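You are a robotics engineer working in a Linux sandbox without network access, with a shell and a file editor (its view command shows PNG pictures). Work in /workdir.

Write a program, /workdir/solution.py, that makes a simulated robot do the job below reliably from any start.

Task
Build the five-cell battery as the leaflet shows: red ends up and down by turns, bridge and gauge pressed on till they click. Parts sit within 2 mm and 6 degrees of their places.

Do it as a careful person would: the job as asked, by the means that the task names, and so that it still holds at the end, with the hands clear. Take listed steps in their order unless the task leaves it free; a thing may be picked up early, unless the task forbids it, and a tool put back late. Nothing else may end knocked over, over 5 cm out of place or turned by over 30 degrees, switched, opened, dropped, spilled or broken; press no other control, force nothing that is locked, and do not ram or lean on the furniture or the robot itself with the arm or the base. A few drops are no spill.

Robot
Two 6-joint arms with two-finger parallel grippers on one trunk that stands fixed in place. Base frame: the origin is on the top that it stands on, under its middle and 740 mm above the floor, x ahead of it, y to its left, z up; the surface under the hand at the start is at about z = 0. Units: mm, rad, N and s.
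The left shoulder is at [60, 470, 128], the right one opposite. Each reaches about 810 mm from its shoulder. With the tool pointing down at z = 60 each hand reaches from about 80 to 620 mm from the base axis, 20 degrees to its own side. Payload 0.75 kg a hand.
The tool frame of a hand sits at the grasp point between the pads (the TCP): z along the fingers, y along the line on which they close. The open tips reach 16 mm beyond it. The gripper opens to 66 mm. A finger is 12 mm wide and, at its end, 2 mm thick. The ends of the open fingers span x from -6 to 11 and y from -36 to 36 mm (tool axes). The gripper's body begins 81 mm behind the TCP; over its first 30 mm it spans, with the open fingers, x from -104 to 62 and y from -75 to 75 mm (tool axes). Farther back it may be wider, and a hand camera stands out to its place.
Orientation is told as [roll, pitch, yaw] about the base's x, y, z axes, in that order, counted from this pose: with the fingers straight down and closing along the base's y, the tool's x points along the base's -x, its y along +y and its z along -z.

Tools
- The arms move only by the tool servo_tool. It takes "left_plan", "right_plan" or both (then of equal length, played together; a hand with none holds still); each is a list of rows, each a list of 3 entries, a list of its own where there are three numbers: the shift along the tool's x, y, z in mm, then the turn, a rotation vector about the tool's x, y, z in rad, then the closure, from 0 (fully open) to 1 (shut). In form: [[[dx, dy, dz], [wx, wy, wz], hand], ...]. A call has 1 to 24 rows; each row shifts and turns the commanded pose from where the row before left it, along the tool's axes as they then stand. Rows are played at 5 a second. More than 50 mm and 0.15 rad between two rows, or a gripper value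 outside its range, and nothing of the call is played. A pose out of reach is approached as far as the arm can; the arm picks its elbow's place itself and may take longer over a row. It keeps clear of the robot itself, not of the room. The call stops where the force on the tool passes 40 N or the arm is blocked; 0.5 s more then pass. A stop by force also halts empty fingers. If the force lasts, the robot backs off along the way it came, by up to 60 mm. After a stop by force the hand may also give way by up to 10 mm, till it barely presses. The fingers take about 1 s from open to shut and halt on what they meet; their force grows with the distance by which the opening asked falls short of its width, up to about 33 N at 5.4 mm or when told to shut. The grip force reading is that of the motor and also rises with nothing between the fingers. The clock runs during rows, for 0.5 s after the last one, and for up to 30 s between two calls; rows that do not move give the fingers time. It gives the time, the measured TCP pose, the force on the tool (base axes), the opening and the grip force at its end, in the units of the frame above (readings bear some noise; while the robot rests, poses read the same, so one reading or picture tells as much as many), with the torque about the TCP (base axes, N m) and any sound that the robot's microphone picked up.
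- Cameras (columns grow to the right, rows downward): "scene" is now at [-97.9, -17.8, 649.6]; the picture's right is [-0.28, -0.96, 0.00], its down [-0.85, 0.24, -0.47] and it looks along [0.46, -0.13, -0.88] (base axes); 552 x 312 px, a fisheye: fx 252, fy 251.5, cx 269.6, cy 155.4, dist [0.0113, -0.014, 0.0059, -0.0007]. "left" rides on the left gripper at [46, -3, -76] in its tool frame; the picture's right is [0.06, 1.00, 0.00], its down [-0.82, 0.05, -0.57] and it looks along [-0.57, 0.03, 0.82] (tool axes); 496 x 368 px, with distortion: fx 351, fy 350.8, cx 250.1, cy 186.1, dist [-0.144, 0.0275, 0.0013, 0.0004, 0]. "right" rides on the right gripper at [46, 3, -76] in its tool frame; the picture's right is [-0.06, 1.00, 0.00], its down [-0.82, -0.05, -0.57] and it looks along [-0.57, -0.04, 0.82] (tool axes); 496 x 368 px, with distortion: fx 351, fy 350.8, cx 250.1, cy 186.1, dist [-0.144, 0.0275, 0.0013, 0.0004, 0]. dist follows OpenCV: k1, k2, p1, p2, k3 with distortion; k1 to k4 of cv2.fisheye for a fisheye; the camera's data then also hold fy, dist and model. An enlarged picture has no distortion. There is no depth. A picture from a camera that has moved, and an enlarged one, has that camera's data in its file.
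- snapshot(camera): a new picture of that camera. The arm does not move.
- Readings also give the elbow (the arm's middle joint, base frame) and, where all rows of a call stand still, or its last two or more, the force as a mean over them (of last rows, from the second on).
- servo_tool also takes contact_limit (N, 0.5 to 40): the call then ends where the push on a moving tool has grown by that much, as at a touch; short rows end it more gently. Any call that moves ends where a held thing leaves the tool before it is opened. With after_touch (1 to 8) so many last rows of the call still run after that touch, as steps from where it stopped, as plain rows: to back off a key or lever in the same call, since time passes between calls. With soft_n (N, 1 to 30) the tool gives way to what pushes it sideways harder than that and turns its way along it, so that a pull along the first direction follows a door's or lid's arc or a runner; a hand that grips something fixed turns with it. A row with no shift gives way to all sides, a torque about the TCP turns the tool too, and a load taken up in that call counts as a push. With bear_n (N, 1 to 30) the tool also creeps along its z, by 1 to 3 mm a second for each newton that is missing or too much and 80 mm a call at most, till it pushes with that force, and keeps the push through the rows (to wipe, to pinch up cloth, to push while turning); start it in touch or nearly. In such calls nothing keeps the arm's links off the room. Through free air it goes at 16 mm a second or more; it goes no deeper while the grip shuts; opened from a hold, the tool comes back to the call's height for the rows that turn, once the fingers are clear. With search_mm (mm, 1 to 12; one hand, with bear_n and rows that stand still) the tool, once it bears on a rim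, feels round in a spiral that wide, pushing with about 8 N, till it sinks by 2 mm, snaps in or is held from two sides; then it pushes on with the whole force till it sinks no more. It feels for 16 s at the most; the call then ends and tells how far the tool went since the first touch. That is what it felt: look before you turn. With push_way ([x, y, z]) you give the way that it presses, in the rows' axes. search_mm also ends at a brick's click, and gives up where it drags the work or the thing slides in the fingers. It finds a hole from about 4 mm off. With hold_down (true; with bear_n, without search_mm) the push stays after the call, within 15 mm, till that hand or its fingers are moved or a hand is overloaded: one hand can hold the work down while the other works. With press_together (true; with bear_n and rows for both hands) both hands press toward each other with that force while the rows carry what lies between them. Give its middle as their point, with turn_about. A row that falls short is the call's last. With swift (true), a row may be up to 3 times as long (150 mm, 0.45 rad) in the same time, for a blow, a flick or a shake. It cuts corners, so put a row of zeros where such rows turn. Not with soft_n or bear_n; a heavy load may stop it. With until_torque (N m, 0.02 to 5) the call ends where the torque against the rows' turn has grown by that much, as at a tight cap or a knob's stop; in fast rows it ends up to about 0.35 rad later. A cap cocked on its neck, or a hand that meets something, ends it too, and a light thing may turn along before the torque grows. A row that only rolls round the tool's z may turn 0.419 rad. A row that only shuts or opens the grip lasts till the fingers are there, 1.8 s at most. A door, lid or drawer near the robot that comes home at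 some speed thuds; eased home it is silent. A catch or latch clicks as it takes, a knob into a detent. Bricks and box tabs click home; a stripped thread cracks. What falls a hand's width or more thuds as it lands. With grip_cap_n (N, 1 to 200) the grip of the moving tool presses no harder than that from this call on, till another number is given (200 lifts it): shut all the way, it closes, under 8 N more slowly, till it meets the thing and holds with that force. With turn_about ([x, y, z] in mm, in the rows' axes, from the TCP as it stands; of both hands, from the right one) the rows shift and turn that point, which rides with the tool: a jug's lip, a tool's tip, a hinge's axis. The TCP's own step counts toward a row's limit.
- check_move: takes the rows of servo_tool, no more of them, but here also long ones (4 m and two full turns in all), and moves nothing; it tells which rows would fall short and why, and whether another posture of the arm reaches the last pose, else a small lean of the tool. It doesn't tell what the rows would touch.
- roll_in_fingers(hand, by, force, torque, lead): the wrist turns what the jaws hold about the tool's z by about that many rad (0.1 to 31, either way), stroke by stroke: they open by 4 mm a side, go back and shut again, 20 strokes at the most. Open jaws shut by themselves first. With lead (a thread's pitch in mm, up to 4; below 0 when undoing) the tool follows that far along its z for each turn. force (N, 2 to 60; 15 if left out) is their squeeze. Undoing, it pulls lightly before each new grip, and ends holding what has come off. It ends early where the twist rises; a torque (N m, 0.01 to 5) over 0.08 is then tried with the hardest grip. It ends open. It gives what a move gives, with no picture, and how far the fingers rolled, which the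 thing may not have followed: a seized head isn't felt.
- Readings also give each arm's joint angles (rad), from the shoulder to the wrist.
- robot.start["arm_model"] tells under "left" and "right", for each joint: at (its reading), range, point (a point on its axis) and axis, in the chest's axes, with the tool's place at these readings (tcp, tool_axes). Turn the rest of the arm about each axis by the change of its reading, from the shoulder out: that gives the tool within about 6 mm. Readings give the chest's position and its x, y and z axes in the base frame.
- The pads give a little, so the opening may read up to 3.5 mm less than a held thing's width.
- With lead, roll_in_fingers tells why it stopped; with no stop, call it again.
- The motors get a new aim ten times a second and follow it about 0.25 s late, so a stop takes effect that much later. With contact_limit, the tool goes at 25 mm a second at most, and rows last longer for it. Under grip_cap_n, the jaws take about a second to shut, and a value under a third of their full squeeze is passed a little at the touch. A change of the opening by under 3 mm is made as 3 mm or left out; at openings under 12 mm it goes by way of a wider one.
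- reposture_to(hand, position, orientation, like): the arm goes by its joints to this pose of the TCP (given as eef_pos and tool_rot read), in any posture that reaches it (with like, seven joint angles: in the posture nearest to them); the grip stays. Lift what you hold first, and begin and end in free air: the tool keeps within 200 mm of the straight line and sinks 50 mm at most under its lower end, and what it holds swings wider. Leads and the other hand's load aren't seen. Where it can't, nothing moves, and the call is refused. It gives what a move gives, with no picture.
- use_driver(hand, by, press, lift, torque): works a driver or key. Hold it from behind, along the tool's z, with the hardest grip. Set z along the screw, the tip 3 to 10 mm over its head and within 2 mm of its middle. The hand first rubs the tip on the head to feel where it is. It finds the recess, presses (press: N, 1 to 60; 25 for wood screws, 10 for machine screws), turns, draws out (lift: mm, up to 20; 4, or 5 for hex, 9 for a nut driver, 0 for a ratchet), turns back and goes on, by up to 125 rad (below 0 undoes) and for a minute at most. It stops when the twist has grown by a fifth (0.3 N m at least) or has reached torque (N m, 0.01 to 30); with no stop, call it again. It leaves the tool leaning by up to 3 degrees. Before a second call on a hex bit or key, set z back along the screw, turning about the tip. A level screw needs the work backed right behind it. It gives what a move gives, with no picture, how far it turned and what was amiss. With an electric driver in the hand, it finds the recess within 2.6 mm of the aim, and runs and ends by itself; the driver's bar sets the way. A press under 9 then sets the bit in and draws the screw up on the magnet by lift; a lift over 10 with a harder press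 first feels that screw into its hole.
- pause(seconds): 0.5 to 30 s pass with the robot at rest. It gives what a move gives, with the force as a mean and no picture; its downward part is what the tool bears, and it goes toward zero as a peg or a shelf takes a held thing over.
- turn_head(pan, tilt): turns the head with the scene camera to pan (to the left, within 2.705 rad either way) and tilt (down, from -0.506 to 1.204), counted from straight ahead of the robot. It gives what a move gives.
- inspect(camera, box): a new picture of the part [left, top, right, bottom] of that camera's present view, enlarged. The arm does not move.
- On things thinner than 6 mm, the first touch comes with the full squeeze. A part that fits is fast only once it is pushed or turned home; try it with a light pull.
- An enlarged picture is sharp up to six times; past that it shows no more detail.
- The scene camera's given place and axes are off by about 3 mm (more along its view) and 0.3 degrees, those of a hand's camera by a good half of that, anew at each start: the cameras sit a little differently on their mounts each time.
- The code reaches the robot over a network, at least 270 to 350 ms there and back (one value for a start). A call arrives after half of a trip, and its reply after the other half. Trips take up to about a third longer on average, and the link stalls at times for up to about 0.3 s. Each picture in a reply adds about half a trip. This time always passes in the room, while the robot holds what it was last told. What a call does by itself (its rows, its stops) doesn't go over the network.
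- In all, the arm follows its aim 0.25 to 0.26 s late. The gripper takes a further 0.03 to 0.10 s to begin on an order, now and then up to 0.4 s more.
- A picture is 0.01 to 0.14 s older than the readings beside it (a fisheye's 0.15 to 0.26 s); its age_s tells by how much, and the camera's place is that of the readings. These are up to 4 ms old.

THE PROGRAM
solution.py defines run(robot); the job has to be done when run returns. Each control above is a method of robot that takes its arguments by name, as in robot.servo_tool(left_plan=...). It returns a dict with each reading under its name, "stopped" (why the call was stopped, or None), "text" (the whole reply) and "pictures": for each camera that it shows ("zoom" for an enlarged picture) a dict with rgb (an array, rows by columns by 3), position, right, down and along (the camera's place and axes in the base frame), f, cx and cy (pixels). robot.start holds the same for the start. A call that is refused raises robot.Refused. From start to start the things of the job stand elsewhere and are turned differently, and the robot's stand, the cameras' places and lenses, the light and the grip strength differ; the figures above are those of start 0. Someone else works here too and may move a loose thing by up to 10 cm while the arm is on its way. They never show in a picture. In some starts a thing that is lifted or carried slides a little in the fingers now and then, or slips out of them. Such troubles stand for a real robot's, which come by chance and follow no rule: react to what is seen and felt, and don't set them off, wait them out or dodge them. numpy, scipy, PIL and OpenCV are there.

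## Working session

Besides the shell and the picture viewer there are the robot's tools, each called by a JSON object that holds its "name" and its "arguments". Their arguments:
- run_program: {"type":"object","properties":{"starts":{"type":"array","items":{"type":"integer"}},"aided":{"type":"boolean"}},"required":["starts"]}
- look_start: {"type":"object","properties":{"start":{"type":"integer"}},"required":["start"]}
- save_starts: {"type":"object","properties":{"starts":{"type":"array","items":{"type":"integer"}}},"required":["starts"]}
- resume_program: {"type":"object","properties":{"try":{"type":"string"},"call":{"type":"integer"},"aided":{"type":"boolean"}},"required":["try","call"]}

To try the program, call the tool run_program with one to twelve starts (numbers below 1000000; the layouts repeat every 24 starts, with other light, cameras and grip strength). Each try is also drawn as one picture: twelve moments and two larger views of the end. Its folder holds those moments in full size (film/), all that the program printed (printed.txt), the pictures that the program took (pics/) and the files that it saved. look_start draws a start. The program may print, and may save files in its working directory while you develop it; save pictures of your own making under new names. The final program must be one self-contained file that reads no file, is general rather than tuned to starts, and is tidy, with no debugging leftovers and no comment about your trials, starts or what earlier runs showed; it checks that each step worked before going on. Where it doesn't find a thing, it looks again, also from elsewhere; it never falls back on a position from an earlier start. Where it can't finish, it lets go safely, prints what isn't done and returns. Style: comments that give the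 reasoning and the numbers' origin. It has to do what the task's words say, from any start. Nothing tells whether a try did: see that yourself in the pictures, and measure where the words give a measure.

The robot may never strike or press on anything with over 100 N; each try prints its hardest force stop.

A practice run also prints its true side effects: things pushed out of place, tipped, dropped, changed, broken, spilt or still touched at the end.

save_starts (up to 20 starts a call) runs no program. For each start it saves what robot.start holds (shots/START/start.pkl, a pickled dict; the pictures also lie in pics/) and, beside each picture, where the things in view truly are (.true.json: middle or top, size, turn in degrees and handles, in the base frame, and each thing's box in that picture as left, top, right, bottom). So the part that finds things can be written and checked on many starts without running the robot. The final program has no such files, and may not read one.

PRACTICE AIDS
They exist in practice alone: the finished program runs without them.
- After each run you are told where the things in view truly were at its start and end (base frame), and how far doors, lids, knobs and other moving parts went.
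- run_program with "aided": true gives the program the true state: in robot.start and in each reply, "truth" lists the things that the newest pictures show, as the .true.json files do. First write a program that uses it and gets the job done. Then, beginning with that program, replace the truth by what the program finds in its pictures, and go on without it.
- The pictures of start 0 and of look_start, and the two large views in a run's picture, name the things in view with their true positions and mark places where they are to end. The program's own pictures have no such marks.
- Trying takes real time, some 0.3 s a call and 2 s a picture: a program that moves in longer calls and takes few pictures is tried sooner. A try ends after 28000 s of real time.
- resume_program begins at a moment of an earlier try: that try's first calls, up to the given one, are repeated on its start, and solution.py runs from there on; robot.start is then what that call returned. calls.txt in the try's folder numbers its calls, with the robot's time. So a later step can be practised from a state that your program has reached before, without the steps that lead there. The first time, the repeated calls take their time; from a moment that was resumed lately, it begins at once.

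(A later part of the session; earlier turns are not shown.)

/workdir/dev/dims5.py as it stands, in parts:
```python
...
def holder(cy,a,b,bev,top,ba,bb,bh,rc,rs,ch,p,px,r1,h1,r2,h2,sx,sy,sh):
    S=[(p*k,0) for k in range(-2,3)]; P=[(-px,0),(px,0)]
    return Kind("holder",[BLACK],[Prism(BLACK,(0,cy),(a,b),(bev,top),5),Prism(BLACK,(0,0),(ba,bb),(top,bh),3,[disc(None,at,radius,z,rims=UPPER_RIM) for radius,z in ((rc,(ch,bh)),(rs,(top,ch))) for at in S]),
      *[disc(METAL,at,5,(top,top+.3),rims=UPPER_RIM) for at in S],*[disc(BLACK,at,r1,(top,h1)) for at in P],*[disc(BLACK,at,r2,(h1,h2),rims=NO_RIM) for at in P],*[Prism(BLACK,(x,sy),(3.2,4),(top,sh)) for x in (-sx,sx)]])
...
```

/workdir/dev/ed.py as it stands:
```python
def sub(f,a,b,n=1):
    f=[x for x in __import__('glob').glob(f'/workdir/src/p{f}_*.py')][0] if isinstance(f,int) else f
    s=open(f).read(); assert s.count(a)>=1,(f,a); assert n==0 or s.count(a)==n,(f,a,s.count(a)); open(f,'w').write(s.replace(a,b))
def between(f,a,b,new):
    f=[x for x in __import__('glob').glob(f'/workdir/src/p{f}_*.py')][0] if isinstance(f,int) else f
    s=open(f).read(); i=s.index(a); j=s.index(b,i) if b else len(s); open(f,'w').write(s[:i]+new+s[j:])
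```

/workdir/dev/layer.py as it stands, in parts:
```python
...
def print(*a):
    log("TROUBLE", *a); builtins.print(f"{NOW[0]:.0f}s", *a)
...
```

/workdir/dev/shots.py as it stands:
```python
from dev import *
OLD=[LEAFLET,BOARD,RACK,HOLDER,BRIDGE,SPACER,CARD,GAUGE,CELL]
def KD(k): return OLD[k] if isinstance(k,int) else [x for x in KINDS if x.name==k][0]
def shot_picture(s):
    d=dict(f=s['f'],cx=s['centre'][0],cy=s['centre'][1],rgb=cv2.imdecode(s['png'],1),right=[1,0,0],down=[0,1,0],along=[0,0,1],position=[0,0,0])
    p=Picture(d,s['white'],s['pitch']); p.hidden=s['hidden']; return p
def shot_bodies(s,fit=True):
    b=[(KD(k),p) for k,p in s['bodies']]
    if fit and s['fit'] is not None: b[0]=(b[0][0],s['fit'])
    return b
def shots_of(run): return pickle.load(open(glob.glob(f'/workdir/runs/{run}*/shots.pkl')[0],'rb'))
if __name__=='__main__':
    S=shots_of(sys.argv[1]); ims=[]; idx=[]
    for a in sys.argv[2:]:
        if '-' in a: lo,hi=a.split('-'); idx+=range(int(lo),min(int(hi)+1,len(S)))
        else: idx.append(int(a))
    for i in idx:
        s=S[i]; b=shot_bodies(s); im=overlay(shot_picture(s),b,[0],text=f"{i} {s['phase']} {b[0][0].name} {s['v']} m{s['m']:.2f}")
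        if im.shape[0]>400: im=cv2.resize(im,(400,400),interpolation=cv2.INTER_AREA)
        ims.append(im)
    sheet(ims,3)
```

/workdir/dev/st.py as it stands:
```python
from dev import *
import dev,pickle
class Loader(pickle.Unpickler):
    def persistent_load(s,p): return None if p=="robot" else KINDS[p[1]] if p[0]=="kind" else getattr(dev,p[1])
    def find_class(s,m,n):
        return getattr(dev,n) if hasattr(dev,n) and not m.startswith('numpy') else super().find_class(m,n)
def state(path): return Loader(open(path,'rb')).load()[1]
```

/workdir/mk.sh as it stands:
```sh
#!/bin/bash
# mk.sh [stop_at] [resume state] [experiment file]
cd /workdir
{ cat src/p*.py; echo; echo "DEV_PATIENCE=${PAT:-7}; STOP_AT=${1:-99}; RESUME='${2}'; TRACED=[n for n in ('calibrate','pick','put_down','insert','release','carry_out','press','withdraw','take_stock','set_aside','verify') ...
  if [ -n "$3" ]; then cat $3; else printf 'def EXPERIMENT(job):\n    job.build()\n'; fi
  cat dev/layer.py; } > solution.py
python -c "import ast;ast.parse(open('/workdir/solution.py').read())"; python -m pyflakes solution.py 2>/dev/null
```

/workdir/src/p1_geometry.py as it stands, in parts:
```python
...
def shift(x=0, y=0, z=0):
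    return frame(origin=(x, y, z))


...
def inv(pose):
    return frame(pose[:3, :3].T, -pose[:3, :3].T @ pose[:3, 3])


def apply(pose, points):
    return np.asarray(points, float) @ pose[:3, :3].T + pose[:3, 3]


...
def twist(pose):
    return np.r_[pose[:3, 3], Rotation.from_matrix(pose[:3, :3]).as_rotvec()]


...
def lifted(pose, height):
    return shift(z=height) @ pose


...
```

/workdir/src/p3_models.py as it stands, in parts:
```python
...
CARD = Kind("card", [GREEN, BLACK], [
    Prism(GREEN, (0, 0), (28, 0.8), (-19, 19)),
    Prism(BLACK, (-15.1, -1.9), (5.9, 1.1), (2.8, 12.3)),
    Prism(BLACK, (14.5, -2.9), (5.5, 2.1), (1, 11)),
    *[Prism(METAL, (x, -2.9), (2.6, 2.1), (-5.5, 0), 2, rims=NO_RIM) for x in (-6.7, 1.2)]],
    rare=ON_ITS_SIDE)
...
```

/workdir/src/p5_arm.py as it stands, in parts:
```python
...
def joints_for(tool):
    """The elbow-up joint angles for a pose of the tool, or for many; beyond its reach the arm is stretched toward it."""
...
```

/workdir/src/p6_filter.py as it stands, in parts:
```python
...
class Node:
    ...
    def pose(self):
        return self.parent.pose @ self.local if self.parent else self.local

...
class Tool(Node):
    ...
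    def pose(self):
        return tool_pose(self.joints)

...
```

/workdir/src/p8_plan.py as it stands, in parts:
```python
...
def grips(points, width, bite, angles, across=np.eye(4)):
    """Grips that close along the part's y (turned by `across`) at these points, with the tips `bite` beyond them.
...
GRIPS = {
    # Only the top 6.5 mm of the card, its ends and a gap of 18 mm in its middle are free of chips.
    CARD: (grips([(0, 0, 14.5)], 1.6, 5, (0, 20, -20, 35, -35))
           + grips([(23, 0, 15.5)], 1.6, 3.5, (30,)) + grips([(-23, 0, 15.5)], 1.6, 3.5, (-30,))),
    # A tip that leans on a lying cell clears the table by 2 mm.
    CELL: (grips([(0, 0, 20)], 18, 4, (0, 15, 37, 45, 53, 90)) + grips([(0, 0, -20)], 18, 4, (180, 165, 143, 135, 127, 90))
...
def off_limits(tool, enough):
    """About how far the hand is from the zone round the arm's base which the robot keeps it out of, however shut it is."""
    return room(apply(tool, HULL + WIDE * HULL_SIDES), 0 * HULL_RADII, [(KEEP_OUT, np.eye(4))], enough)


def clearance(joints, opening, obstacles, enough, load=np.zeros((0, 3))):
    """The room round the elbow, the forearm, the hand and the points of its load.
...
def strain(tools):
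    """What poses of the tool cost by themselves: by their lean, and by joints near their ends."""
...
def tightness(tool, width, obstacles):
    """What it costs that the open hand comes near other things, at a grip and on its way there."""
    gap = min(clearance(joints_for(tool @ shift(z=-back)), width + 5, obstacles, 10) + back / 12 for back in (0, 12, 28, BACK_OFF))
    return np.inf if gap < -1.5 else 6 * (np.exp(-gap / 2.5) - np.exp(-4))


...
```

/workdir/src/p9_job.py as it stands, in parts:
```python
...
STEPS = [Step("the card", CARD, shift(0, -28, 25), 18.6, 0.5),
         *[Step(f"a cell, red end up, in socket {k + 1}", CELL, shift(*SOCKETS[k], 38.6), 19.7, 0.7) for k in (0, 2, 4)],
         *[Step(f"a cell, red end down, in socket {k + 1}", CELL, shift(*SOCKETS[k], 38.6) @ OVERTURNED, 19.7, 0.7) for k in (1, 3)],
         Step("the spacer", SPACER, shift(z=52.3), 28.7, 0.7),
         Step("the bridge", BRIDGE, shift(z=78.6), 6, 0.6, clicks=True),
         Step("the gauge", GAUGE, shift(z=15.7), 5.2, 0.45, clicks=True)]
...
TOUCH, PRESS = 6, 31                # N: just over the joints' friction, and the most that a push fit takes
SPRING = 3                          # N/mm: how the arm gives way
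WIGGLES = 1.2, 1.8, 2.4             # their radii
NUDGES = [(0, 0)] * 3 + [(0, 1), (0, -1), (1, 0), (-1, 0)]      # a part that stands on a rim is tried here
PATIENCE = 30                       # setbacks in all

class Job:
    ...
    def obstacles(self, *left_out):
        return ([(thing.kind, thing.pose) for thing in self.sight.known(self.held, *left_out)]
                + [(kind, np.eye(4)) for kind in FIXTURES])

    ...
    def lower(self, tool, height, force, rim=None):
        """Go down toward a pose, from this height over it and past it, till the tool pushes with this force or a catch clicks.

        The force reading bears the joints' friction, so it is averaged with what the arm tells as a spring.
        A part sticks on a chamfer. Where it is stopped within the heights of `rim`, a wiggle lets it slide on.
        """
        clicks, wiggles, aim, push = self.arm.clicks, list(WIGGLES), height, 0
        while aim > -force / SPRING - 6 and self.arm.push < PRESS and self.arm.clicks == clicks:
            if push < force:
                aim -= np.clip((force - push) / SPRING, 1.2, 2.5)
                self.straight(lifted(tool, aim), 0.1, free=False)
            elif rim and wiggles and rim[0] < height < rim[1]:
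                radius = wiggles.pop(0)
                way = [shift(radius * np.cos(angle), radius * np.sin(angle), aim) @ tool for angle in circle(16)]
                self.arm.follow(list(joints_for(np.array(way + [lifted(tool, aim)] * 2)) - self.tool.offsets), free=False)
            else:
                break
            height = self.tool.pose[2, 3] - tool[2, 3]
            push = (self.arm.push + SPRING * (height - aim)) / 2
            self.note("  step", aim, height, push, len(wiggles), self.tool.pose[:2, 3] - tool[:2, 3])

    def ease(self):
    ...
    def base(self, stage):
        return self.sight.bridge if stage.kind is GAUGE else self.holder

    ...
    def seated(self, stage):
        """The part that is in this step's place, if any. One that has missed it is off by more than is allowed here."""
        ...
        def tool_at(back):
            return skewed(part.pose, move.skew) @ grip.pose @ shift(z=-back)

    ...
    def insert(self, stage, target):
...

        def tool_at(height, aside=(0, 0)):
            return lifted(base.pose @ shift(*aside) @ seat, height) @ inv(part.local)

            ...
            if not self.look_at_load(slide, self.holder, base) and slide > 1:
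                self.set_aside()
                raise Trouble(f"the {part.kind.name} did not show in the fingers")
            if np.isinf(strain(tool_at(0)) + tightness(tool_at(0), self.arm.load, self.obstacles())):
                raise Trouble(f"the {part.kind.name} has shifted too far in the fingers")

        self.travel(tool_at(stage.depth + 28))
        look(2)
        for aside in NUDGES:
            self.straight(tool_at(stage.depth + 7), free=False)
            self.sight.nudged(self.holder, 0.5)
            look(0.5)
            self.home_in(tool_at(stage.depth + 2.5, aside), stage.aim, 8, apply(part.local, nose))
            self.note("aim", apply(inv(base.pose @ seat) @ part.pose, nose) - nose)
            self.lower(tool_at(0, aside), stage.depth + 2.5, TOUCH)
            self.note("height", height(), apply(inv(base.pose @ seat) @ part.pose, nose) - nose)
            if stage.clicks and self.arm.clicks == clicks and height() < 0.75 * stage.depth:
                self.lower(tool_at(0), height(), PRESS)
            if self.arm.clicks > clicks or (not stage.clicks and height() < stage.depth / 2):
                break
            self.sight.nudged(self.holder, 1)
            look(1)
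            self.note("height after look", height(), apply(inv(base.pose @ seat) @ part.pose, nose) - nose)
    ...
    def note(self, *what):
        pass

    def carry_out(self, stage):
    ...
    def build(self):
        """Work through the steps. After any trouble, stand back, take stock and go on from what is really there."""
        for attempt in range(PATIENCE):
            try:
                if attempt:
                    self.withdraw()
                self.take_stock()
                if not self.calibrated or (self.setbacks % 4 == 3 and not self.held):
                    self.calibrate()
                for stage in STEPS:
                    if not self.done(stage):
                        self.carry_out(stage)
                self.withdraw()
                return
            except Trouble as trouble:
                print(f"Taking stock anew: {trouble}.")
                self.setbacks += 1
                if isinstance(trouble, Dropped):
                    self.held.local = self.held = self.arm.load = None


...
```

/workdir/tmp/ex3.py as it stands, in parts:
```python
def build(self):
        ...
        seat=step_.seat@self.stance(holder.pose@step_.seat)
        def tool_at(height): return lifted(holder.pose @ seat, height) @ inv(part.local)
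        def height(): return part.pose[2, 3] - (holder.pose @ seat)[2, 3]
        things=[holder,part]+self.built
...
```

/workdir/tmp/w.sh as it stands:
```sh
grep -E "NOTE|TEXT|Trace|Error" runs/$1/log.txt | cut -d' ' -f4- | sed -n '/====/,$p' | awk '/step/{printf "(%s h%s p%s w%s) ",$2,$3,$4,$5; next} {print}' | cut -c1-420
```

```bash
cd /workdir/dev; grep -E " card (True|False)|DO (verify|insert)" ../runs/020_start8/log.txt | cut -c1-130 | tail -42; python - <<'E'
from st import *
import glob
for f in sorted(glob.glob('/workdir/runs/020_start8/state_c*.pkl'),key=lambda f:int(f.split('_c')[-1][:-4]))[-9:]:
    j=state(f); c=[t for t in j.sight.things if t.kind is CARD][0]
    print(f[-9:], c.parent is j.holder, twist(inv(j.holder.pose@STEPS[0].seat)@c.pose) if c.found else None, list(j.fast))
E
```

```text
1s c20   #11 head card True m0.80 q0.81 n1 moved [-0.4 -0.1  0.7] [ 0.7 -0.1  0. ] sig [20.3 20.3  4.2]
70s c64   #30 head card True m0.79 q0.77 n55 moved [-0.5 -0.4  0.8] [-0.   0.3  0.1] sig [3.1 3.1 1.4]
88s c98   #43 head card True m0.80 q0.79 n12 moved [-0.1 -0.1  0.3] [ 0.2 -0.1 -0.1] sig [3.2 3.1 1.6]
106s c132   #56 head card True m0.78 q0.77 n55 moved [-0.1 -0.1  0.2] [-0.2  0.   0. ] sig [3.2 3.1 1.8]
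142s c175   #75 head card True m0.79 q0.79 n55 moved [-0.5 -0.4  0.8] [ 0.1 -0.1 -0. ] sig [3.3 3.2 2. ]
161s c209   #88 head card True m0.78 q0.76 n55 moved [-0.2 -0.1  0.3] [ 0.2 -0.1 -0.1] sig [3.3 3.2 2.1]
183s c232   #90 hand card True m0.88 q0.84 n2 moved [ 1.8  1.6 -1.9] [-0.7 -0.5 -0.4] sig [3.6 3.7 2.6]
186s c234   #91 hand card True m0.85 q0.78 n2 moved [-0.8  0.   0.7] [ 1.   0.1 -0. ] sig [2.2 0.5 1.7]
193s c238 DO insert the card @[ 302. -210.   25.] up[-0.  0.  1.]
206s c242   #93 head card True m0.81 q0.70 n1 moved [-0.2 -0.8  2.5] [ 0.2 -0.5  0.4] sig [4.2 2.6 3.7]
206s c243   #95 hand card True m0.90 q0.95 n1 moved [-1.6  0.2  1.5] [0.3 0.5 0.1] sig [1.9 0.8 2. ]
209s c245   #97 head card True m0.80 q0.67 n4 moved [ 3.4 -1.2  5.5] [ 0.3 -0.1  0.4] sig [1.  0.5 1.1]
209s c246   #99 hand card True m0.89 q0.81 n1 moved [-1.   0.1  0.7] [0.1 0.4 0.1] sig [1.1 0.2 1. ]
232s c260 DO verify the card card@[ 302. -209.   26.] up[ 0. -0.  1.]
232s c261   #101 head card True m0.91 q0.87 n1 moved [ 0.3 -0.7  0.6] [-0.2 -0.  -0. ] sig [1.6 1.5 1.6]
232s c262   #103 hand card True m0.94 q0.93 n1 moved [0.2 0.1 0.1] [0.4 0.1 0.1] sig [1.2 0.5 1.4]
249s c269 DO insert a cell, red end up, in socket 1 @[ 351. -237.   39.] up[-0.  0.  1.]
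282s c292 DO verify a cell, red end up, in socket 1 cell@[ 352. -235.   39.] up[-0.01 -0.    1.  ]
282s c293   #115 head card True m0.90 q0.84 n1 moved [ 0.7 -0.8  1.2] [-0.  -0.1 -0.1] sig [0.5 0.4 0.6]
301s c304 DO insert a cell, red end up, in socket 3 @[ 304. -238.   38.] up[-0.  0.  1.]
333s c326 DO verify a cell, red end up, in socket 3 cell@[ 303. -239.   39.] up[-0.  0.  1.]
333s c327   #131 head card True m0.88 q0.80 n1 moved [ 0.5 -0.5  0.8] [-0.1 -0.1  0.3] sig [0.5 0.3 0.6]
333s c328   #135 hand card True m0.66 q0.90 n40 moved [-0.1 -0.4 -0.7] [-0.2  0.8 -0.2] sig [0.3 0.2 0.7]
355s c339 DO insert a cell, red end up, in socket 5 @[ 256. -241.   38.] up[-0.  0.  1.]
390s c361 DO verify a cell, red end up, in socket 5 cell@[ 258. -240.   40.] up[-0.01  0.    1.  ]
390s c362   #149 head card True m0.86 q0.76 n1 moved [ 1.6 -1.   2.7] [-0.1 -0.1 -0.1] sig [0.5 0.3 0.6]
390s c363   #154 hand card True m0.67 q0.93 n41 moved [-1.1 -0.3 -0.6] [-0.6  0.  -0.2] sig [0.5 0.3 0.7]
417s c373 DO insert a cell, red end down, in socket 2 @[ 330. -238.   39.] up[ 0. -0. -1.]
452s c395 DO verify a cell, red end down, in socket 2 cell@[ 329. -238.   40.] up[ 0. -0. -1.]
452s c396   #169 head card True m0.88 q0.82 n1 moved [ 1.2 -0.8  2.3] [-0.1 -0.   0.1] sig [0.4 0.3 0.6]
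452s c397   #175 hand card True m0.74 q0.75 n55 moved [ 5.3 -3.  -1.8] [-8.3 -1.9  0.6] sig [0.4 0.2 0.7]
474s c407 DO insert a cell, red end down, in socket 4 @[ 282. -240.   38.] up[ 0. -0. -1.]
512s c431 DO verify a cell, red end down, in socket 4 cell@[ 282. -239.   40.] up[ 0.  0. -1.]
531s c442 DO insert the spacer @[ 305. -239.   52.] up[-0.  0.  1.]
572s c469 DO verify the spacer spacer@[ 305. -240.   54.] up[-0. -0.  1.]
597s c479 DO insert the bridge @[ 305. -240.   78.] up[-0.  0.  1.]
625s c497 DO verify the bridge bridge@[ 305. -239.   80.] up[-0.01 -0.01  1.  ]
646s c521 DO insert the gauge @[ 305. -240.   94.] up[-0.  0.  1.]
724s c574 DO verify the gauge gauge@[ 306. -240.   94.] up[-0.01 -0.01  1.  ]
_c262.pkl True [0. 0. 0. 0. 0. 0.] []
_c294.pkl True [-0.03 -0.24 -0.05  0.   -0.   -0.  ] []
_c328.pkl True [ 0.   -0.35 -0.03  0.    0.   -0.  ] []
_c363.pkl True [ 0.   -0.4   0.02  0.   -0.   -0.  ] []
_c397.pkl True [ 5.55 -2.82 -0.3  -0.1  -0.02  0.  ] []
_c433.pkl True [ 5.5  -2.8  -0.29 -0.1  -0.02  0.  ] []
_c471.pkl True [ 5.48 -2.82 -0.28 -0.1  -0.02  0.  ] []
_c499.pkl True [ 5.48 -2.81 -0.28 -0.1  -0.02  0.  ] ['a cell, red end up, in socket 1', 'a cell, red end up, in socket 3', 'a cell, red end up, in socket 5', 'a cell, red end down, in socket 2', 'a cell, red end down, in socket 4', 'the spacer', 'the bridge']
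_c576.pkl True [ 5.48 -2.83 -0.26 -0.1  -0.02  0.  ] ['a cell, red end up, in socket 1', 'a cell, red end up, in socket 3', 'a cell, red end up, in socket 5', 'a cell, red end down, in socket 2', 'a cell, red end down, in socket 4', 'the spacer', 'the bridge', 'the gauge']
```

```bash
cd /workdir; grep -E " False " runs/020_start*/log.txt | cut -c6-150; cd dev; python shots.py 020_start13 $(grep -E " False " ../runs/020_start13/log.txt | sed 's/.*#\([0-9]*\).*/\1/'); cp ../tmp/a.png ../tmp/b.png;  python shots.py 020_start11 $(grep -E " False " ../runs/020_start11/log.txt | sed 's/.*#\([0-9]*\).*/\1/'); python -c "
import cv2,numpy as np
a,b=cv2.imread('../tmp/b.png'),cv2.imread('../tmp/a.png'); W=max(a.shape[1],b.shape[1])
cv2.imwrite('../tmp/a.png',np.vstack([np.pad(x,((0,0),(0,W-x.shape[1]),(0,0))) for x in (a,b)]))"
```

```text
020_start11/log.txt:647s c460   #179 head card False m0.63 q0.76 n39 moved [ 0.9 11.1  1.4] [-2.4  0.6  0.8] sig [0.5 0.3 0.7]
020_start11/log.txt:647s c461   #187 hand card False m0.57 q0.94 n41 moved [0.7 0.1 0.5] [ 1.5 -0.7  0.4] sig [0.6 0.3 0.8]
020_start13/log.txt:542s c351   #196 head card False m0.55 q0.67 n39 moved [0.7 0.3 0.1] [ 1.3 -0.1  0.2] sig [0.6 0.3 0.7]
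020_start13/log.txt:542s c352   #202 hand card False m0.47 q0.45 n43 moved [-0.4  0.2  1.2] [ 0.7 -0.1  0.3] sig [0.5 0.2 0.7]
020_start13/log.txt:684s c447   #263 head card False m0.51 q0.43 n38 moved [-1.6 14.2  4.5] [-1.1 -0.2 -1.7] sig [0.5 0.3 0.6]
020_start13/log.txt:684s c448   #271 hand card False m0.40 q0.56 n41 moved [0.9 0.1 0.2] [0.9 0.1 0.1] sig [0.7 0.3 0.9]
020_start7/log.txt:321s c206   #104 hand card False m0.51 q0.59 n50 moved [ 0.6 13.1  0.9] [-3.  -0.3 -0.5] sig [0.3 0.3 0.8]
020_start7/log.txt:373s c237   #127 hand card False m0.53 q0.65 n43 moved [-0.1 14.7  1.5] [-2.7  0.8  0. ] sig [0.3 0.2 0.6]
020_start7/log.txt:426s c272   #152 hand card False m0.59 q0.36 n42 moved [-1.2 14.5  0.5] [-2.9 -0.4 -2.7] sig [0.4 0.2 0.7]
020_start7/log.txt:491s c314   #173 hand gauge False m0.51 q0.25 n83 moved [-2.7 -0.7 -2.7] [-1.4  0.3  3.8] sig [2.8 3.  1.7]
```

View /workdir/tmp/a.png

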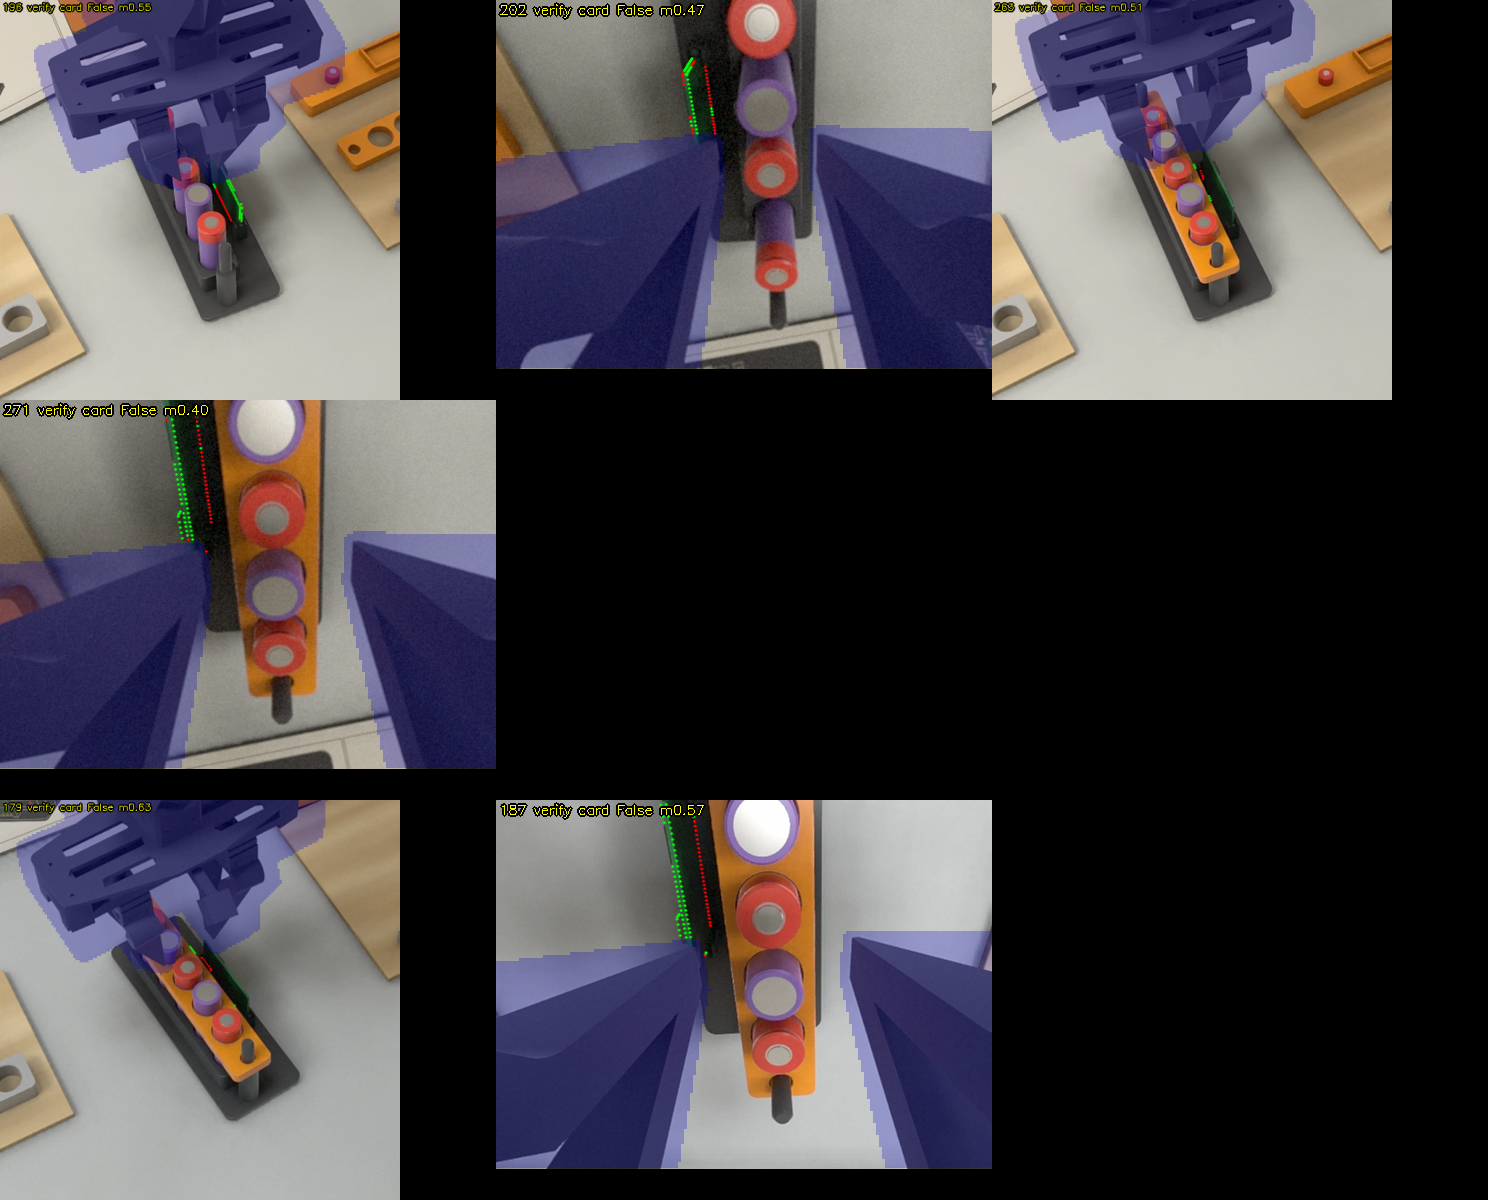

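```bash
cd /workdir/dev; python - <<'E'
from ed import *
sub(9,'''                        self.carry_out(stage)
''','''                        self.carry_out(stage)
                    if stage.kind is CARD:      # in the shadow of the cells it cannot be told from the black holder
                        self.fast[stage.name] = self.seated(stage)
''')
E
cd ..; sed -i 's/job.carry_out(.*/job.carry_out(STEPS[8])/' tmp/e1.py; ./mk.sh 99 /workdir/runs/020_start8/state_c499.pkl tmp/e1.py
```

```text
(no output)
```

{"name": "resume_program", "arguments": {"try": "020_start8", "call": 499}}

```text
start 8: the program ran to its end; ended at 877 s after 164 calls; force stops 0; side effects: pack gauge is still touched; picture: runs/025_start8/film.png
truly, at the start (base frame, mm): cell holder middle [306.0, -229.0, 39.0], turned -178.0 degrees; green protection card middle [218.0, -429.0, 25.0], turned -90.0 degrees; purple lithium cell middle [261.0, -37.0, 39.0], turned -94.0 degrees; purple lithium cell middle [264.0, 13.0, 39.0], turned -94.0 degrees; purple lithium cell middle [315.0, -66.0, 39.0], turned -94.0 degrees; purple lithium cell middle [318.0, -16.0, 39.0], turned -94.0 degrees; purple lithium cell middle [286.0, -113.0, 15.0], turned 174.0 degrees; orange cell spacer middle [280.0, -468.0, 11.0], turned -90.0 degrees; orange contact bridge middle [337.0, -413.0, 18.0], turned 89.0 degrees; charge gauge module middle [221.0, -519.0, 15.0], turned -90.0 degrees; blue workshop t-shirt middle [328.0, 258.0, 44.0], its own corners (two of the hem, then the upper outer ends) [[422.0, 266.0, 4.0], [318.0, 238.0, 2.0], [408.0, 386.0, 12.0], [397.0, 198.0, 1.0]], the middle of its top edge [217.0, 290.0, 4.0], 12% lying open; lamp test box middle [485.0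, 685.0, 48.0], turned -90.0 degrees; yellow test lead middle [305.0, 689.0, 3.0]; blue test lead middle [230.0, 689.0, 3.0]; pack parts board middle [285.0, -468.0, 10.0], turned -90.0 degrees; yellow banana plug middle [325.0, 790.0, 6.0], turned -1.0 degrees
truly, at the end (base frame, mm): cell holder middle [313.0, -232.0, 39.0], turned -178.0 degrees; green protection card middle [312.0, -210.0, 25.0], turned -178.0 degrees; purple lithium cell middle [313.0, -241.0, 39.0], turned -107.0 degrees; purple lithium cell middle [289.0, -241.0, 39.0], turned -167.0 degrees; purple lithium cell middle [361.0, -238.0, 39.0], turned -151.0 degrees; purple lithium cell middle [337.0, -239.0, 39.0], turned -147.0 degrees; purple lithium cell middle [265.0, -242.0, 39.0], turned -165.0 degrees; orange cell spacer middle [313.0, -241.0, 53.0], turned 2.0 degrees; orange contact bridge middle [313.0, -240.0, 83.0], turned -178.0 degrees; charge gauge module middle [313.0, -242.0, 101.0], turned 3.0 degrees; cell rack board middle [289.0, -40.0, 11.0], turned -94.0 degrees; battery leaflet middle [547.0, -165.0, 133.0], turned -95.0 degrees; pack parts board middle [285.0, -469.0, 10.0], turned -90.0 degrees; blue workshop t-shirt middle [328.0, 258.0, 44.0], its own corners (two of the hem, then the upper outer ends) [[422.0, 266.0, 4.0], [318.0, 238.0, 2.0], [408.0, 386.0, 12.0], [397.0, 198.0, 1.0]], the middle of its top edge [217.0, 290.0, 4.0], 12% lying open; lamp test box middle [485.0, 685.0, 48.0], turned -90.0 degrees; yellow test lead middle [305.0, 689.0, 3.0]
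```

```bash
cd /workdir; sh tmp/w.sh 025_start8
```

```text
====  (0, 0) aim [-0.12  0.44  7.98] holder [ 305.55 -239.96] grip [ 127.01 -126.72   -0.84] [-0.29 -0.05 13.93]
(5.70 h5.58 p2.38 w3) (4.49 h5.60 p1.66 w3) (3.04 h4.66 p6.58 w3) (3.04 h4.63 p2.42 w2) (1.84 h4.36 p10.62 w2) (1.84 h1.99 p0.17 w1) (-0.10 h1.27 p6.21 w1)   end [ 0.42 -0.04  1.27]
  after look [-0.2   0.32  0.92]
====  (0, 1.2) aim [-0.16  0.93  7.75] holder [ 305.52 -240.74] grip [ 126.02 -125.67   -3.1 ] [ 0.14 -0.08 13.55]
(5.70 h5.97 p1.46 w3) (4.19 h5.55 p2.60 w3) (2.99 h5.22 p7.50 w3) (2.99 h5.24 p3.37 w2) (1.79 h5.04 p11.27 w2) (1.79 h3.85 p3.09 w1) (0.59 h2.19 p3.96 w1) (-0.61 h2.00 p5.97 w1) (-1.81 h0.90 p9.42 w1)   end [-0.39 -0.05  0.92]
  after look [-0.41  0.31  0.66]
====  (0, -1.2) aim [ 0.18 -0.89  7.82] holder [ 306.57 -241.01] grip [ 126.52 -125.98   -2.45] [-0.05 -0.1  13.58]
(5.70 h5.99 p1.38 w3) (4.16 h4.20 p-0.44 w3) (2.01 h2.51 p1.64 w3) (0.56 h1.69 p4.94 w3) (-0.64 h1.39 p5.84 w3) (-1.84 h0.99 p12.84 w3)   end [-0.07 -1.26  0.99]
  after look [-0.52 -0.19  0.54]
====  (1.3, 0) aim [1.3  0.24 7.18] holder [ 306.69 -240.93] grip [ 126.53 -125.89   -2.72] [ 0.02 -0.12 13.52]
(5.70 h5.18 p0.82 w3) (3.97 h5.08 p2.21 w3) (2.71 h3.65 p2.26 w3) (1.46 h2.38 p2.12 w3) (0.17 h2.35 p5.07 w3) (-1.03 h1.42 p7.67 w3)   end [ 0.84 -0.62  1.43]
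  after look [-0.06  0.34  1.07]
====  (-1.3, 0) aim [-1.07  0.19  7.34] holder [ 306.49 -241.05] grip [ 126.42 -125.73   -3.05] [ 0.07 -0.13 13.44]
(5.70 h6.52 p5.93 w3) (4.50 h6.53 p9.55 w3) (4.50 h6.04 p3.42 w2) (3.30 h5.73 p11.29 w2) (3.30 h3.36 p-0.61 w1) (1.10 h2.22 p3.23 w1) (-0.10 h1.81 p5.72 w1) (-1.30 h1.20 p8.65 w1)   end [-1.03 -0.79  1.21]
  after look [-0.41  0.16  0.96]
====  (1, 1.5) aim [0.68 1.78 7.47] holder [ 307.75 -241.02] grip [ 126.17 -125.72   -3.06] [ 0.08 -0.11 13.4 ]
(5.70 h5.93 p2.64 w3) (4.50 h5.81 p5.67 w3) (3.30 h5.39 p6.63 w3) (3.30 h5.12 p2.83 w2) (2.10 h5.08 p6.96 w2) (2.10 h2.86 p0.34 w1) (0.21 h1.57 p4.14 w1) (-0.99 h1.31 p7.19 w1)   end [1.09 0.41 1.32]
  after look [-0.07  0.49  1.2 ]
====  (-1, -1.8) aim [-1.15 -1.79  7.05] holder [ 307.3  -241.86] grip [ 126.26 -125.71   -3.05] [ 0.08 -0.12 13.35]
(5.70 h6.31 p5.36 w3) (4.50 h6.11 p6.56 w3) (4.50 h5.04 p0.31 w2) (2.60 h4.76 p9.44 w2) (2.60 h3.35 p0.82 w1) (0.87 h1.43 p4.93 w1) (-0.33 h1.73 p4.14 w1) (-1.53 h1.33 p9.83 w1)   end [-1.68 -0.81  1.32]
  after look [-0.55 -0.02  1.11]
====  (0, 0) aim [0.18 0.31 7.79] holder [ 309.63 -241.69] grip [ 126.38 -125.73   -3.1 ] [ 0.06 -0.13 13.33]
(5.70 h4.96 p1.14 w3) (4.08 h4.87 p1.74 w3) (2.66 h4.65 p8.69 w3) (2.66 h4.86 p2.89 w2) (1.46 h4.33 p8.60 w2) (1.46 h3.06 p1.90 w1) (0.10 h1.98 p5.03 w1) (-1.10 h1.68 p7.28 w1)   end [0.33 0.19 1.68]
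  after look [-0.38  0.25  1.46]
```

```bash
cd /workdir/dev; python - <<'E'
from ed import *
sub(9,'''WIGGLES = 1.2, 1.8, 2.4             # their radii
NUDGES = [(0, 0)] * 3 + [(0, 1), (0, -1), (1, 0), (-1, 0)]      # a part that stands on a rim is tried here
''','''WIGGLES = 1.5, 2, 2.5               # radii of the circles that free a part from a rim, about a chamfer's width
''')
sub(9,'''        A part sticks on a chamfer. Where it is stopped within the heights of `rim`, a wiggle lets it slide on.
''','''        Parts stick on chamfers: one that is stopped early, at the height `rim` or under it, is wiggled so that it slides on.
''')
sub(9,"elif rim and wiggles and rim[0] < height < rim[1]:","elif rim and wiggles and 4 < height < rim + 4.5:")
sub(9,'''            self.note("  step", aim, height, push, len(wiggles), self.tool.pose[:2, 3] - tool[:2, 3])
''','')
sub(9,'''                radius = wiggles.pop(0)
''','''                radius = wiggles.pop(0)
                self.note("wiggle", height)
''')
sub(9,'''        def tool_at(height, aside=(0, 0)):
            return lifted(base.pose @ shift(*aside) @ seat, height) @ inv(part.local)''','''        def tool_at(height):
            return lifted(base.pose @ seat, height) @ inv(part.local)''')
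sub(9,"for aside in NUDGES:","for _ in range(4):")
sub(9,"tool_at(stage.depth + 2.5, aside)","tool_at(stage.depth + 2.5)")
sub(9,"self.lower(tool_at(0, aside), stage.depth + 2.5, TOUCH)","self.lower(tool_at(0), stage.depth + 2.5, TOUCH, rim=stage.depth)")
E
grep -E "STATE|TROUBLE" ../runs/020_start8/log.txt | head -8; python - <<'E'
from st import *
import glob
f=sorted(glob.glob('/workdir/runs/020_start8/state_c*.pkl'),key=lambda f:int(f.split('_c')[-1][:-4]))[0]
j=state(f); c=[t for t in j.sight.things if t.kind is CARD][0]
print(c.pose, j.holder.pose)
obs=j.obstacles(c); goal=j.holder.pose@STEPS[0].seat
for g in GRIPS[CARD]:
    a,b=c.pose@g.pose,goal@g.pose
    print(apply(g.pose,(2.5,0,16)).round(),g.pose[:3,2].round(2),'x',g.pose[:3,0].round(1),'| strain %.1f %.1f'%(strain(a),strain(b)),'tight %.1f %.1f'%(tightness(a,g.width,obs),tightness(b,g.width,obs)),'off %.1f'%off_limits(a,30),[round(clearance(joints_for(a),6.6,[o],30),1) for o in obs if clearance(joints_for(a),6.6,[o],30)<8][:4],joints_for(a).round(1))
E
```

```text
58s c31 STATE c31 after call 31
58s c51 TROUBLE Taking stock anew: no grip reaches the card.
58s c51 STATE c51 after call 51
70s c65 STATE c65 after call 65
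70s c85 TROUBLE Taking stock anew: no grip reaches the card.
70s c85 STATE c85 after call 85
88s c99 STATE c99 after call 99
88s c119 TROUBLE Taking stock anew: no grip reaches the card.
[[   0.01    1.     -0.02  215.14]
 [  -1.      0.01   -0.02 -427.4 ]
 [  -0.02    0.02    1.     25.41]
 [   0.      0.      0.      1.  ]] [[  -1.      0.03   -0.    302.63]
 [  -0.03   -1.      0.   -237.74]
 [  -0.      0.      1.     -0.02]
 [   0.      0.      0.      1.  ]]
[ 0.  0. 10.] [ 0.  0. -1.] x [-1.  0. -0.] | strain 0.2 0.2 tight 1.2 0.0 off -8.1 [np.float64(3.9), np.float64(3.9), np.float64(3.9), np.float64(3.9)] [ 0.2 -0.5  2.7  0.   0.9  1.8]
[ 0.  0. 10.] [ 0.  0. -1.] x [1. 0. 0.] | strain 0.1 0.0 tight 1.2 0.0 off -8.1 [np.float64(3.9), np.float64(3.9), np.float64(3.9), np.float64(3.9)] [ 0.3 -0.5  2.7  0.   0.9 -1.3]
[-2.  0. 10.] [-0.34  0.   -0.94] x [-0.9  0.   0.3] | strain 0.4 0.4 tight 5.9 0.0 off -12.0 [np.float64(-0.0), np.float64(-0.0), np.float64(-0.0), np.float64(-0.0)] [-0.2 -0.5  2.7  0.4  1.   1.1]
[-2.  0. 10.] [-0.34  0.   -0.94] x [ 0.9  0.  -0.3] | strain 0.5 0.3 tight 5.9 0.0 off -12.0 [np.float64(-0.0), np.float64(-0.0), np.float64(-0.0), np.float64(-0.0)] [-0.2 -0.5  2.7  0.4  1.  -2. ]
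[ 2.  0. 10.] [ 0.34  0.   -0.94] x [-0.9  0.  -0.3] | strain 0.4 0.5 tight 0.2 0.0 off -4.5 [np.float64(7.5), np.float64(7.5), np.float64(7.5), np.float64(7.5)] [ 0.6 -0.4  2.6 -0.3  1.1  2.4]
[ 2.  0. 10.] [ 0.34  0.   -0.94] x [0.9 0.  0.3] | strain 0.3 0.3 tight 0.2 0.0 off -4.5 [np.float64(7.5), np.float64(7.5), np.float64(7.5), np.float64(7.5)] [ 0.6 -0.3  2.6 -0.3  1.1 -0.7]
[-3.  0. 10.] [-0.57  0.   -0.82] x [-0.8  0.   0.6] | strain 0.9 0.8 tight inf 0.9 off -14.7 [np.float64(-2.7), np.float64(-2.7), np.float64(-2.7), np.float64(-2.7)] [-0.5 -0.3  2.7  0.6  1.1  0.7]
[-3.  0. 10.] [-0.57  0.   -0.82] x [ 0.8  0.  -0.6] | strain 1.1 0.9 tight inf 0.9 off -14.7 [np.float64(-2.7), np.float64(-2.7), np.float64(-2.7), np.float64(-2.7)] [-0.5 -0.3  2.7  0.6  1.1 -2.4]
[ 3.  0. 10.] [ 0.57  0.   -0.82] x [-0.8  0.  -0.6] | strain 1.0 1.0 tight 0.0 0.9 off -1.4 [] [ 0.8 -0.2  2.5 -0.4  1.2  2.6]
[ 3.  0. 10.] [ 0.57  0.   -0.82] x [0.8 0.  0.6] | strain 0.7 0.8 tight 0.0 0.9 off -1.4 [] [ 0.8 -0.1  2.5 -0.4  1.2 -0.5]
[21.  0. 12.] [-0.5   0.   -0.87] x [-0.9  0.   0.5] | strain 0.7 0.6 tight inf inf off -11.6 [np.float64(0.4), np.float64(0.4), np.float64(0.4), np.float64(0.4)] [-0.5 -0.3  2.7  0.5  1.1  0.7]
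[21.  0. 12.] [-0.5   0.   -0.87] x [ 0.9  0.  -0.5] | strain 0.8 0.7 tight 4.9 inf off -11.6 [np.float64(0.4), np.float64(0.4), np.float64(0.4), np.float64(0.4)] [-0.5 -0.3  2.7  0.5  1.1 -2.4]
[-21.   0.  12.] [ 0.5   0.   -0.87] x [-0.9  0.  -0.5] | strain 0.8 0.8 tight 0.0 inf off 8.4 [] [ 0.8 -0.2  2.5 -0.4  1.2  2.6]
[-21.   0.  12.] [ 0.5   0.   -0.87] x [0.9 0.  0.5] | strain 0.5 0.6 tight 0.0 inf off 8.4 [] [ 0.8 -0.2  2.5 -0.4  1.2 -0.5]
```

```bash
cd /workdir/dev; cat plan.py | head -50; python - <<'E'
from st import *
j=state('/workdir/runs/020_start8/state_c31.pkl'); c=[t for t in j.sight.things if t.kind is CARD][0]
obs=j.obstacles(c); goal=j.holder.pose@STEPS[0].seat
for x,z,b,ang in [(-22,16.5,3,0),(-22,16.5,3,-10),(-22,16.5,3,-15),(-22,16.5,3,-20),(-23,16,3.5,-24),(-24,16,3.5,-15),(-24,16,3.5,-20),(-12,17.5,2,-25),(-12,17.5,2,-30),(0,14.5,5,-42),(0,14.5,5,-50),(-3,15,4,-38)]:
  for g in grips([(x,0,z)],1.6,b,(ang,))[1:]:
    a,b=c.pose@g.pose,goal@g.pose
    print(x,z,ang,'| strain %.1f %.1f'%(strain(a),strain(b)),'tight %.1f %.1f'%(tightness(a,g.width,obs),tightness(b,g.width,obs)),'off %.1f'%off_limits(a,30),'gap goal %.1f'%clearance(joints_for(b),6.6,obs,30), '%.1f'%clearance(joints_for(b),13,obs,30))
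E
```

```text
from dev import *
SEATS=[(CARD,shift(0,-28,25))]+[(CELL,shift(x,0,38.6)) for x in (-48,0,48)]+[(CELL,shift(x,0,38.6)@OVERTURNED) for x in (-24,24)]+[(SPACER,shift(z=52.3)),(BRIDGE,shift(z=78.6)),(GAUGE,shift(z=94.3))]
def reluctance(T):
    g=off_limits(T,30); return 0 if g>6 else 4 if g>1 else np.inf
for s in map(int,sys.argv[1:]):
    P=pickle.load(open(f'/workdir/tmp/surv{s}.pkl','rb'))[:13]; H=P[3]; done=set(); out=[]; t0=time.time()
    for kind,seat in SEATS:
        goal=H@seat
        obs=lambda i:[(k,P[j]) for j,k in enumerate(KINDS) if j!=i]+[(k,np.eye(4)) for k in FIXTURES]
        c=[i for i,k in enumerate(KINDS) if k is kind and i not in done]
        if kind is CELL:
            best=max(P[i][2,2]*seat[2,2] for i in c); c=[i for i in c if P[i][2,2]*seat[2,2]>best-0.5]
        i=min(c,key=lambda i:best_move(kind,P[i],goal,obs(i),reluctance).cost) if len(c)>1 else c[0]; txt=kind.name[:2]+':'
        for n in range(5):
            m=best_move(kind,P[i],goal,obs(i),reluctance)
            if m.grip is None: txt+='NONE'; break
            T=skewed(P[i],m.skew)@m.grip.pose; gap=clearance(joints_for(T),m.grip.width+5,obs(i),10)
            txt+=f"{'>' if n else ''}{m.cost-3:.0f}"+(f"/{np.degrees(np.arccos(-T[2,2])):.0f}d" if T[2,2]>-.98 else '')+(f'g{gap:.1f}' if gap<3 else '')+(f's{m.skew}' if m.skew else '')
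            m2=best_move(kind,P[i],goal,obs(i),reluctance,m.grip)
            T=m2.target@m.grip.pose
            if T[2,2]>-.98: txt+=f"-{np.degrees(np.arccos(-T[2,2])):.0f}d"
            P[i]=m2.target
            if m2.final: break
        P[i]=goal; done.add(i); out.append(txt)
    print(s,f'{time.time()-t0:.0f}s',' '.join(out),flush=True)
-22 16.5 0 | strain 0.1 0.0 tight 0.1 0.0 off -3.3 gap goal 15.9 15.5
-22 16.5 -10 | strain 0.1 0.1 tight 0.0 0.0 off -0.1 gap goal 14.7 14.7
-22 16.5 -15 | strain 0.2 0.1 tight 0.0 0.0 off 1.8 gap goal 9.9 10.1
-22 16.5 -20 | strain 0.3 0.3 tight 0.0 0.7 off 3.9 gap goal 5.0 5.4
-23 16 -24 | strain 0.4 0.4 tight 0.0 6.1 off 5.7 gap goal -0.1 0.6
-24 16 -15 | strain 0.2 0.1 tight 0.0 0.2 off 2.4 gap goal 7.8 8.1
-24 16 -20 | strain 0.3 0.3 tight 0.0 1.7 off 4.5 gap goal 3.0 3.4
-12 17.5 -25 | strain 0.4 0.4 tight 0.0 0.1 off 2.1 gap goal 8.1 8.2
-12 17.5 -30 | strain 0.5 0.6 tight 0.0 2.1 off 3.9 gap goal 2.5 2.7
0 14.5 -42 | strain 1.0 1.1 tight 3.7 inf off 1.1 gap goal -6.2 -6.2
0 14.5 -50 | strain 1.5 1.6 tight inf inf off 4.2 gap goal -6.5 -6.5
-3 15 -38 | strain 0.9 0.9 tight 0.1 inf off 1.3 gap goal -3.1 -3.1
```

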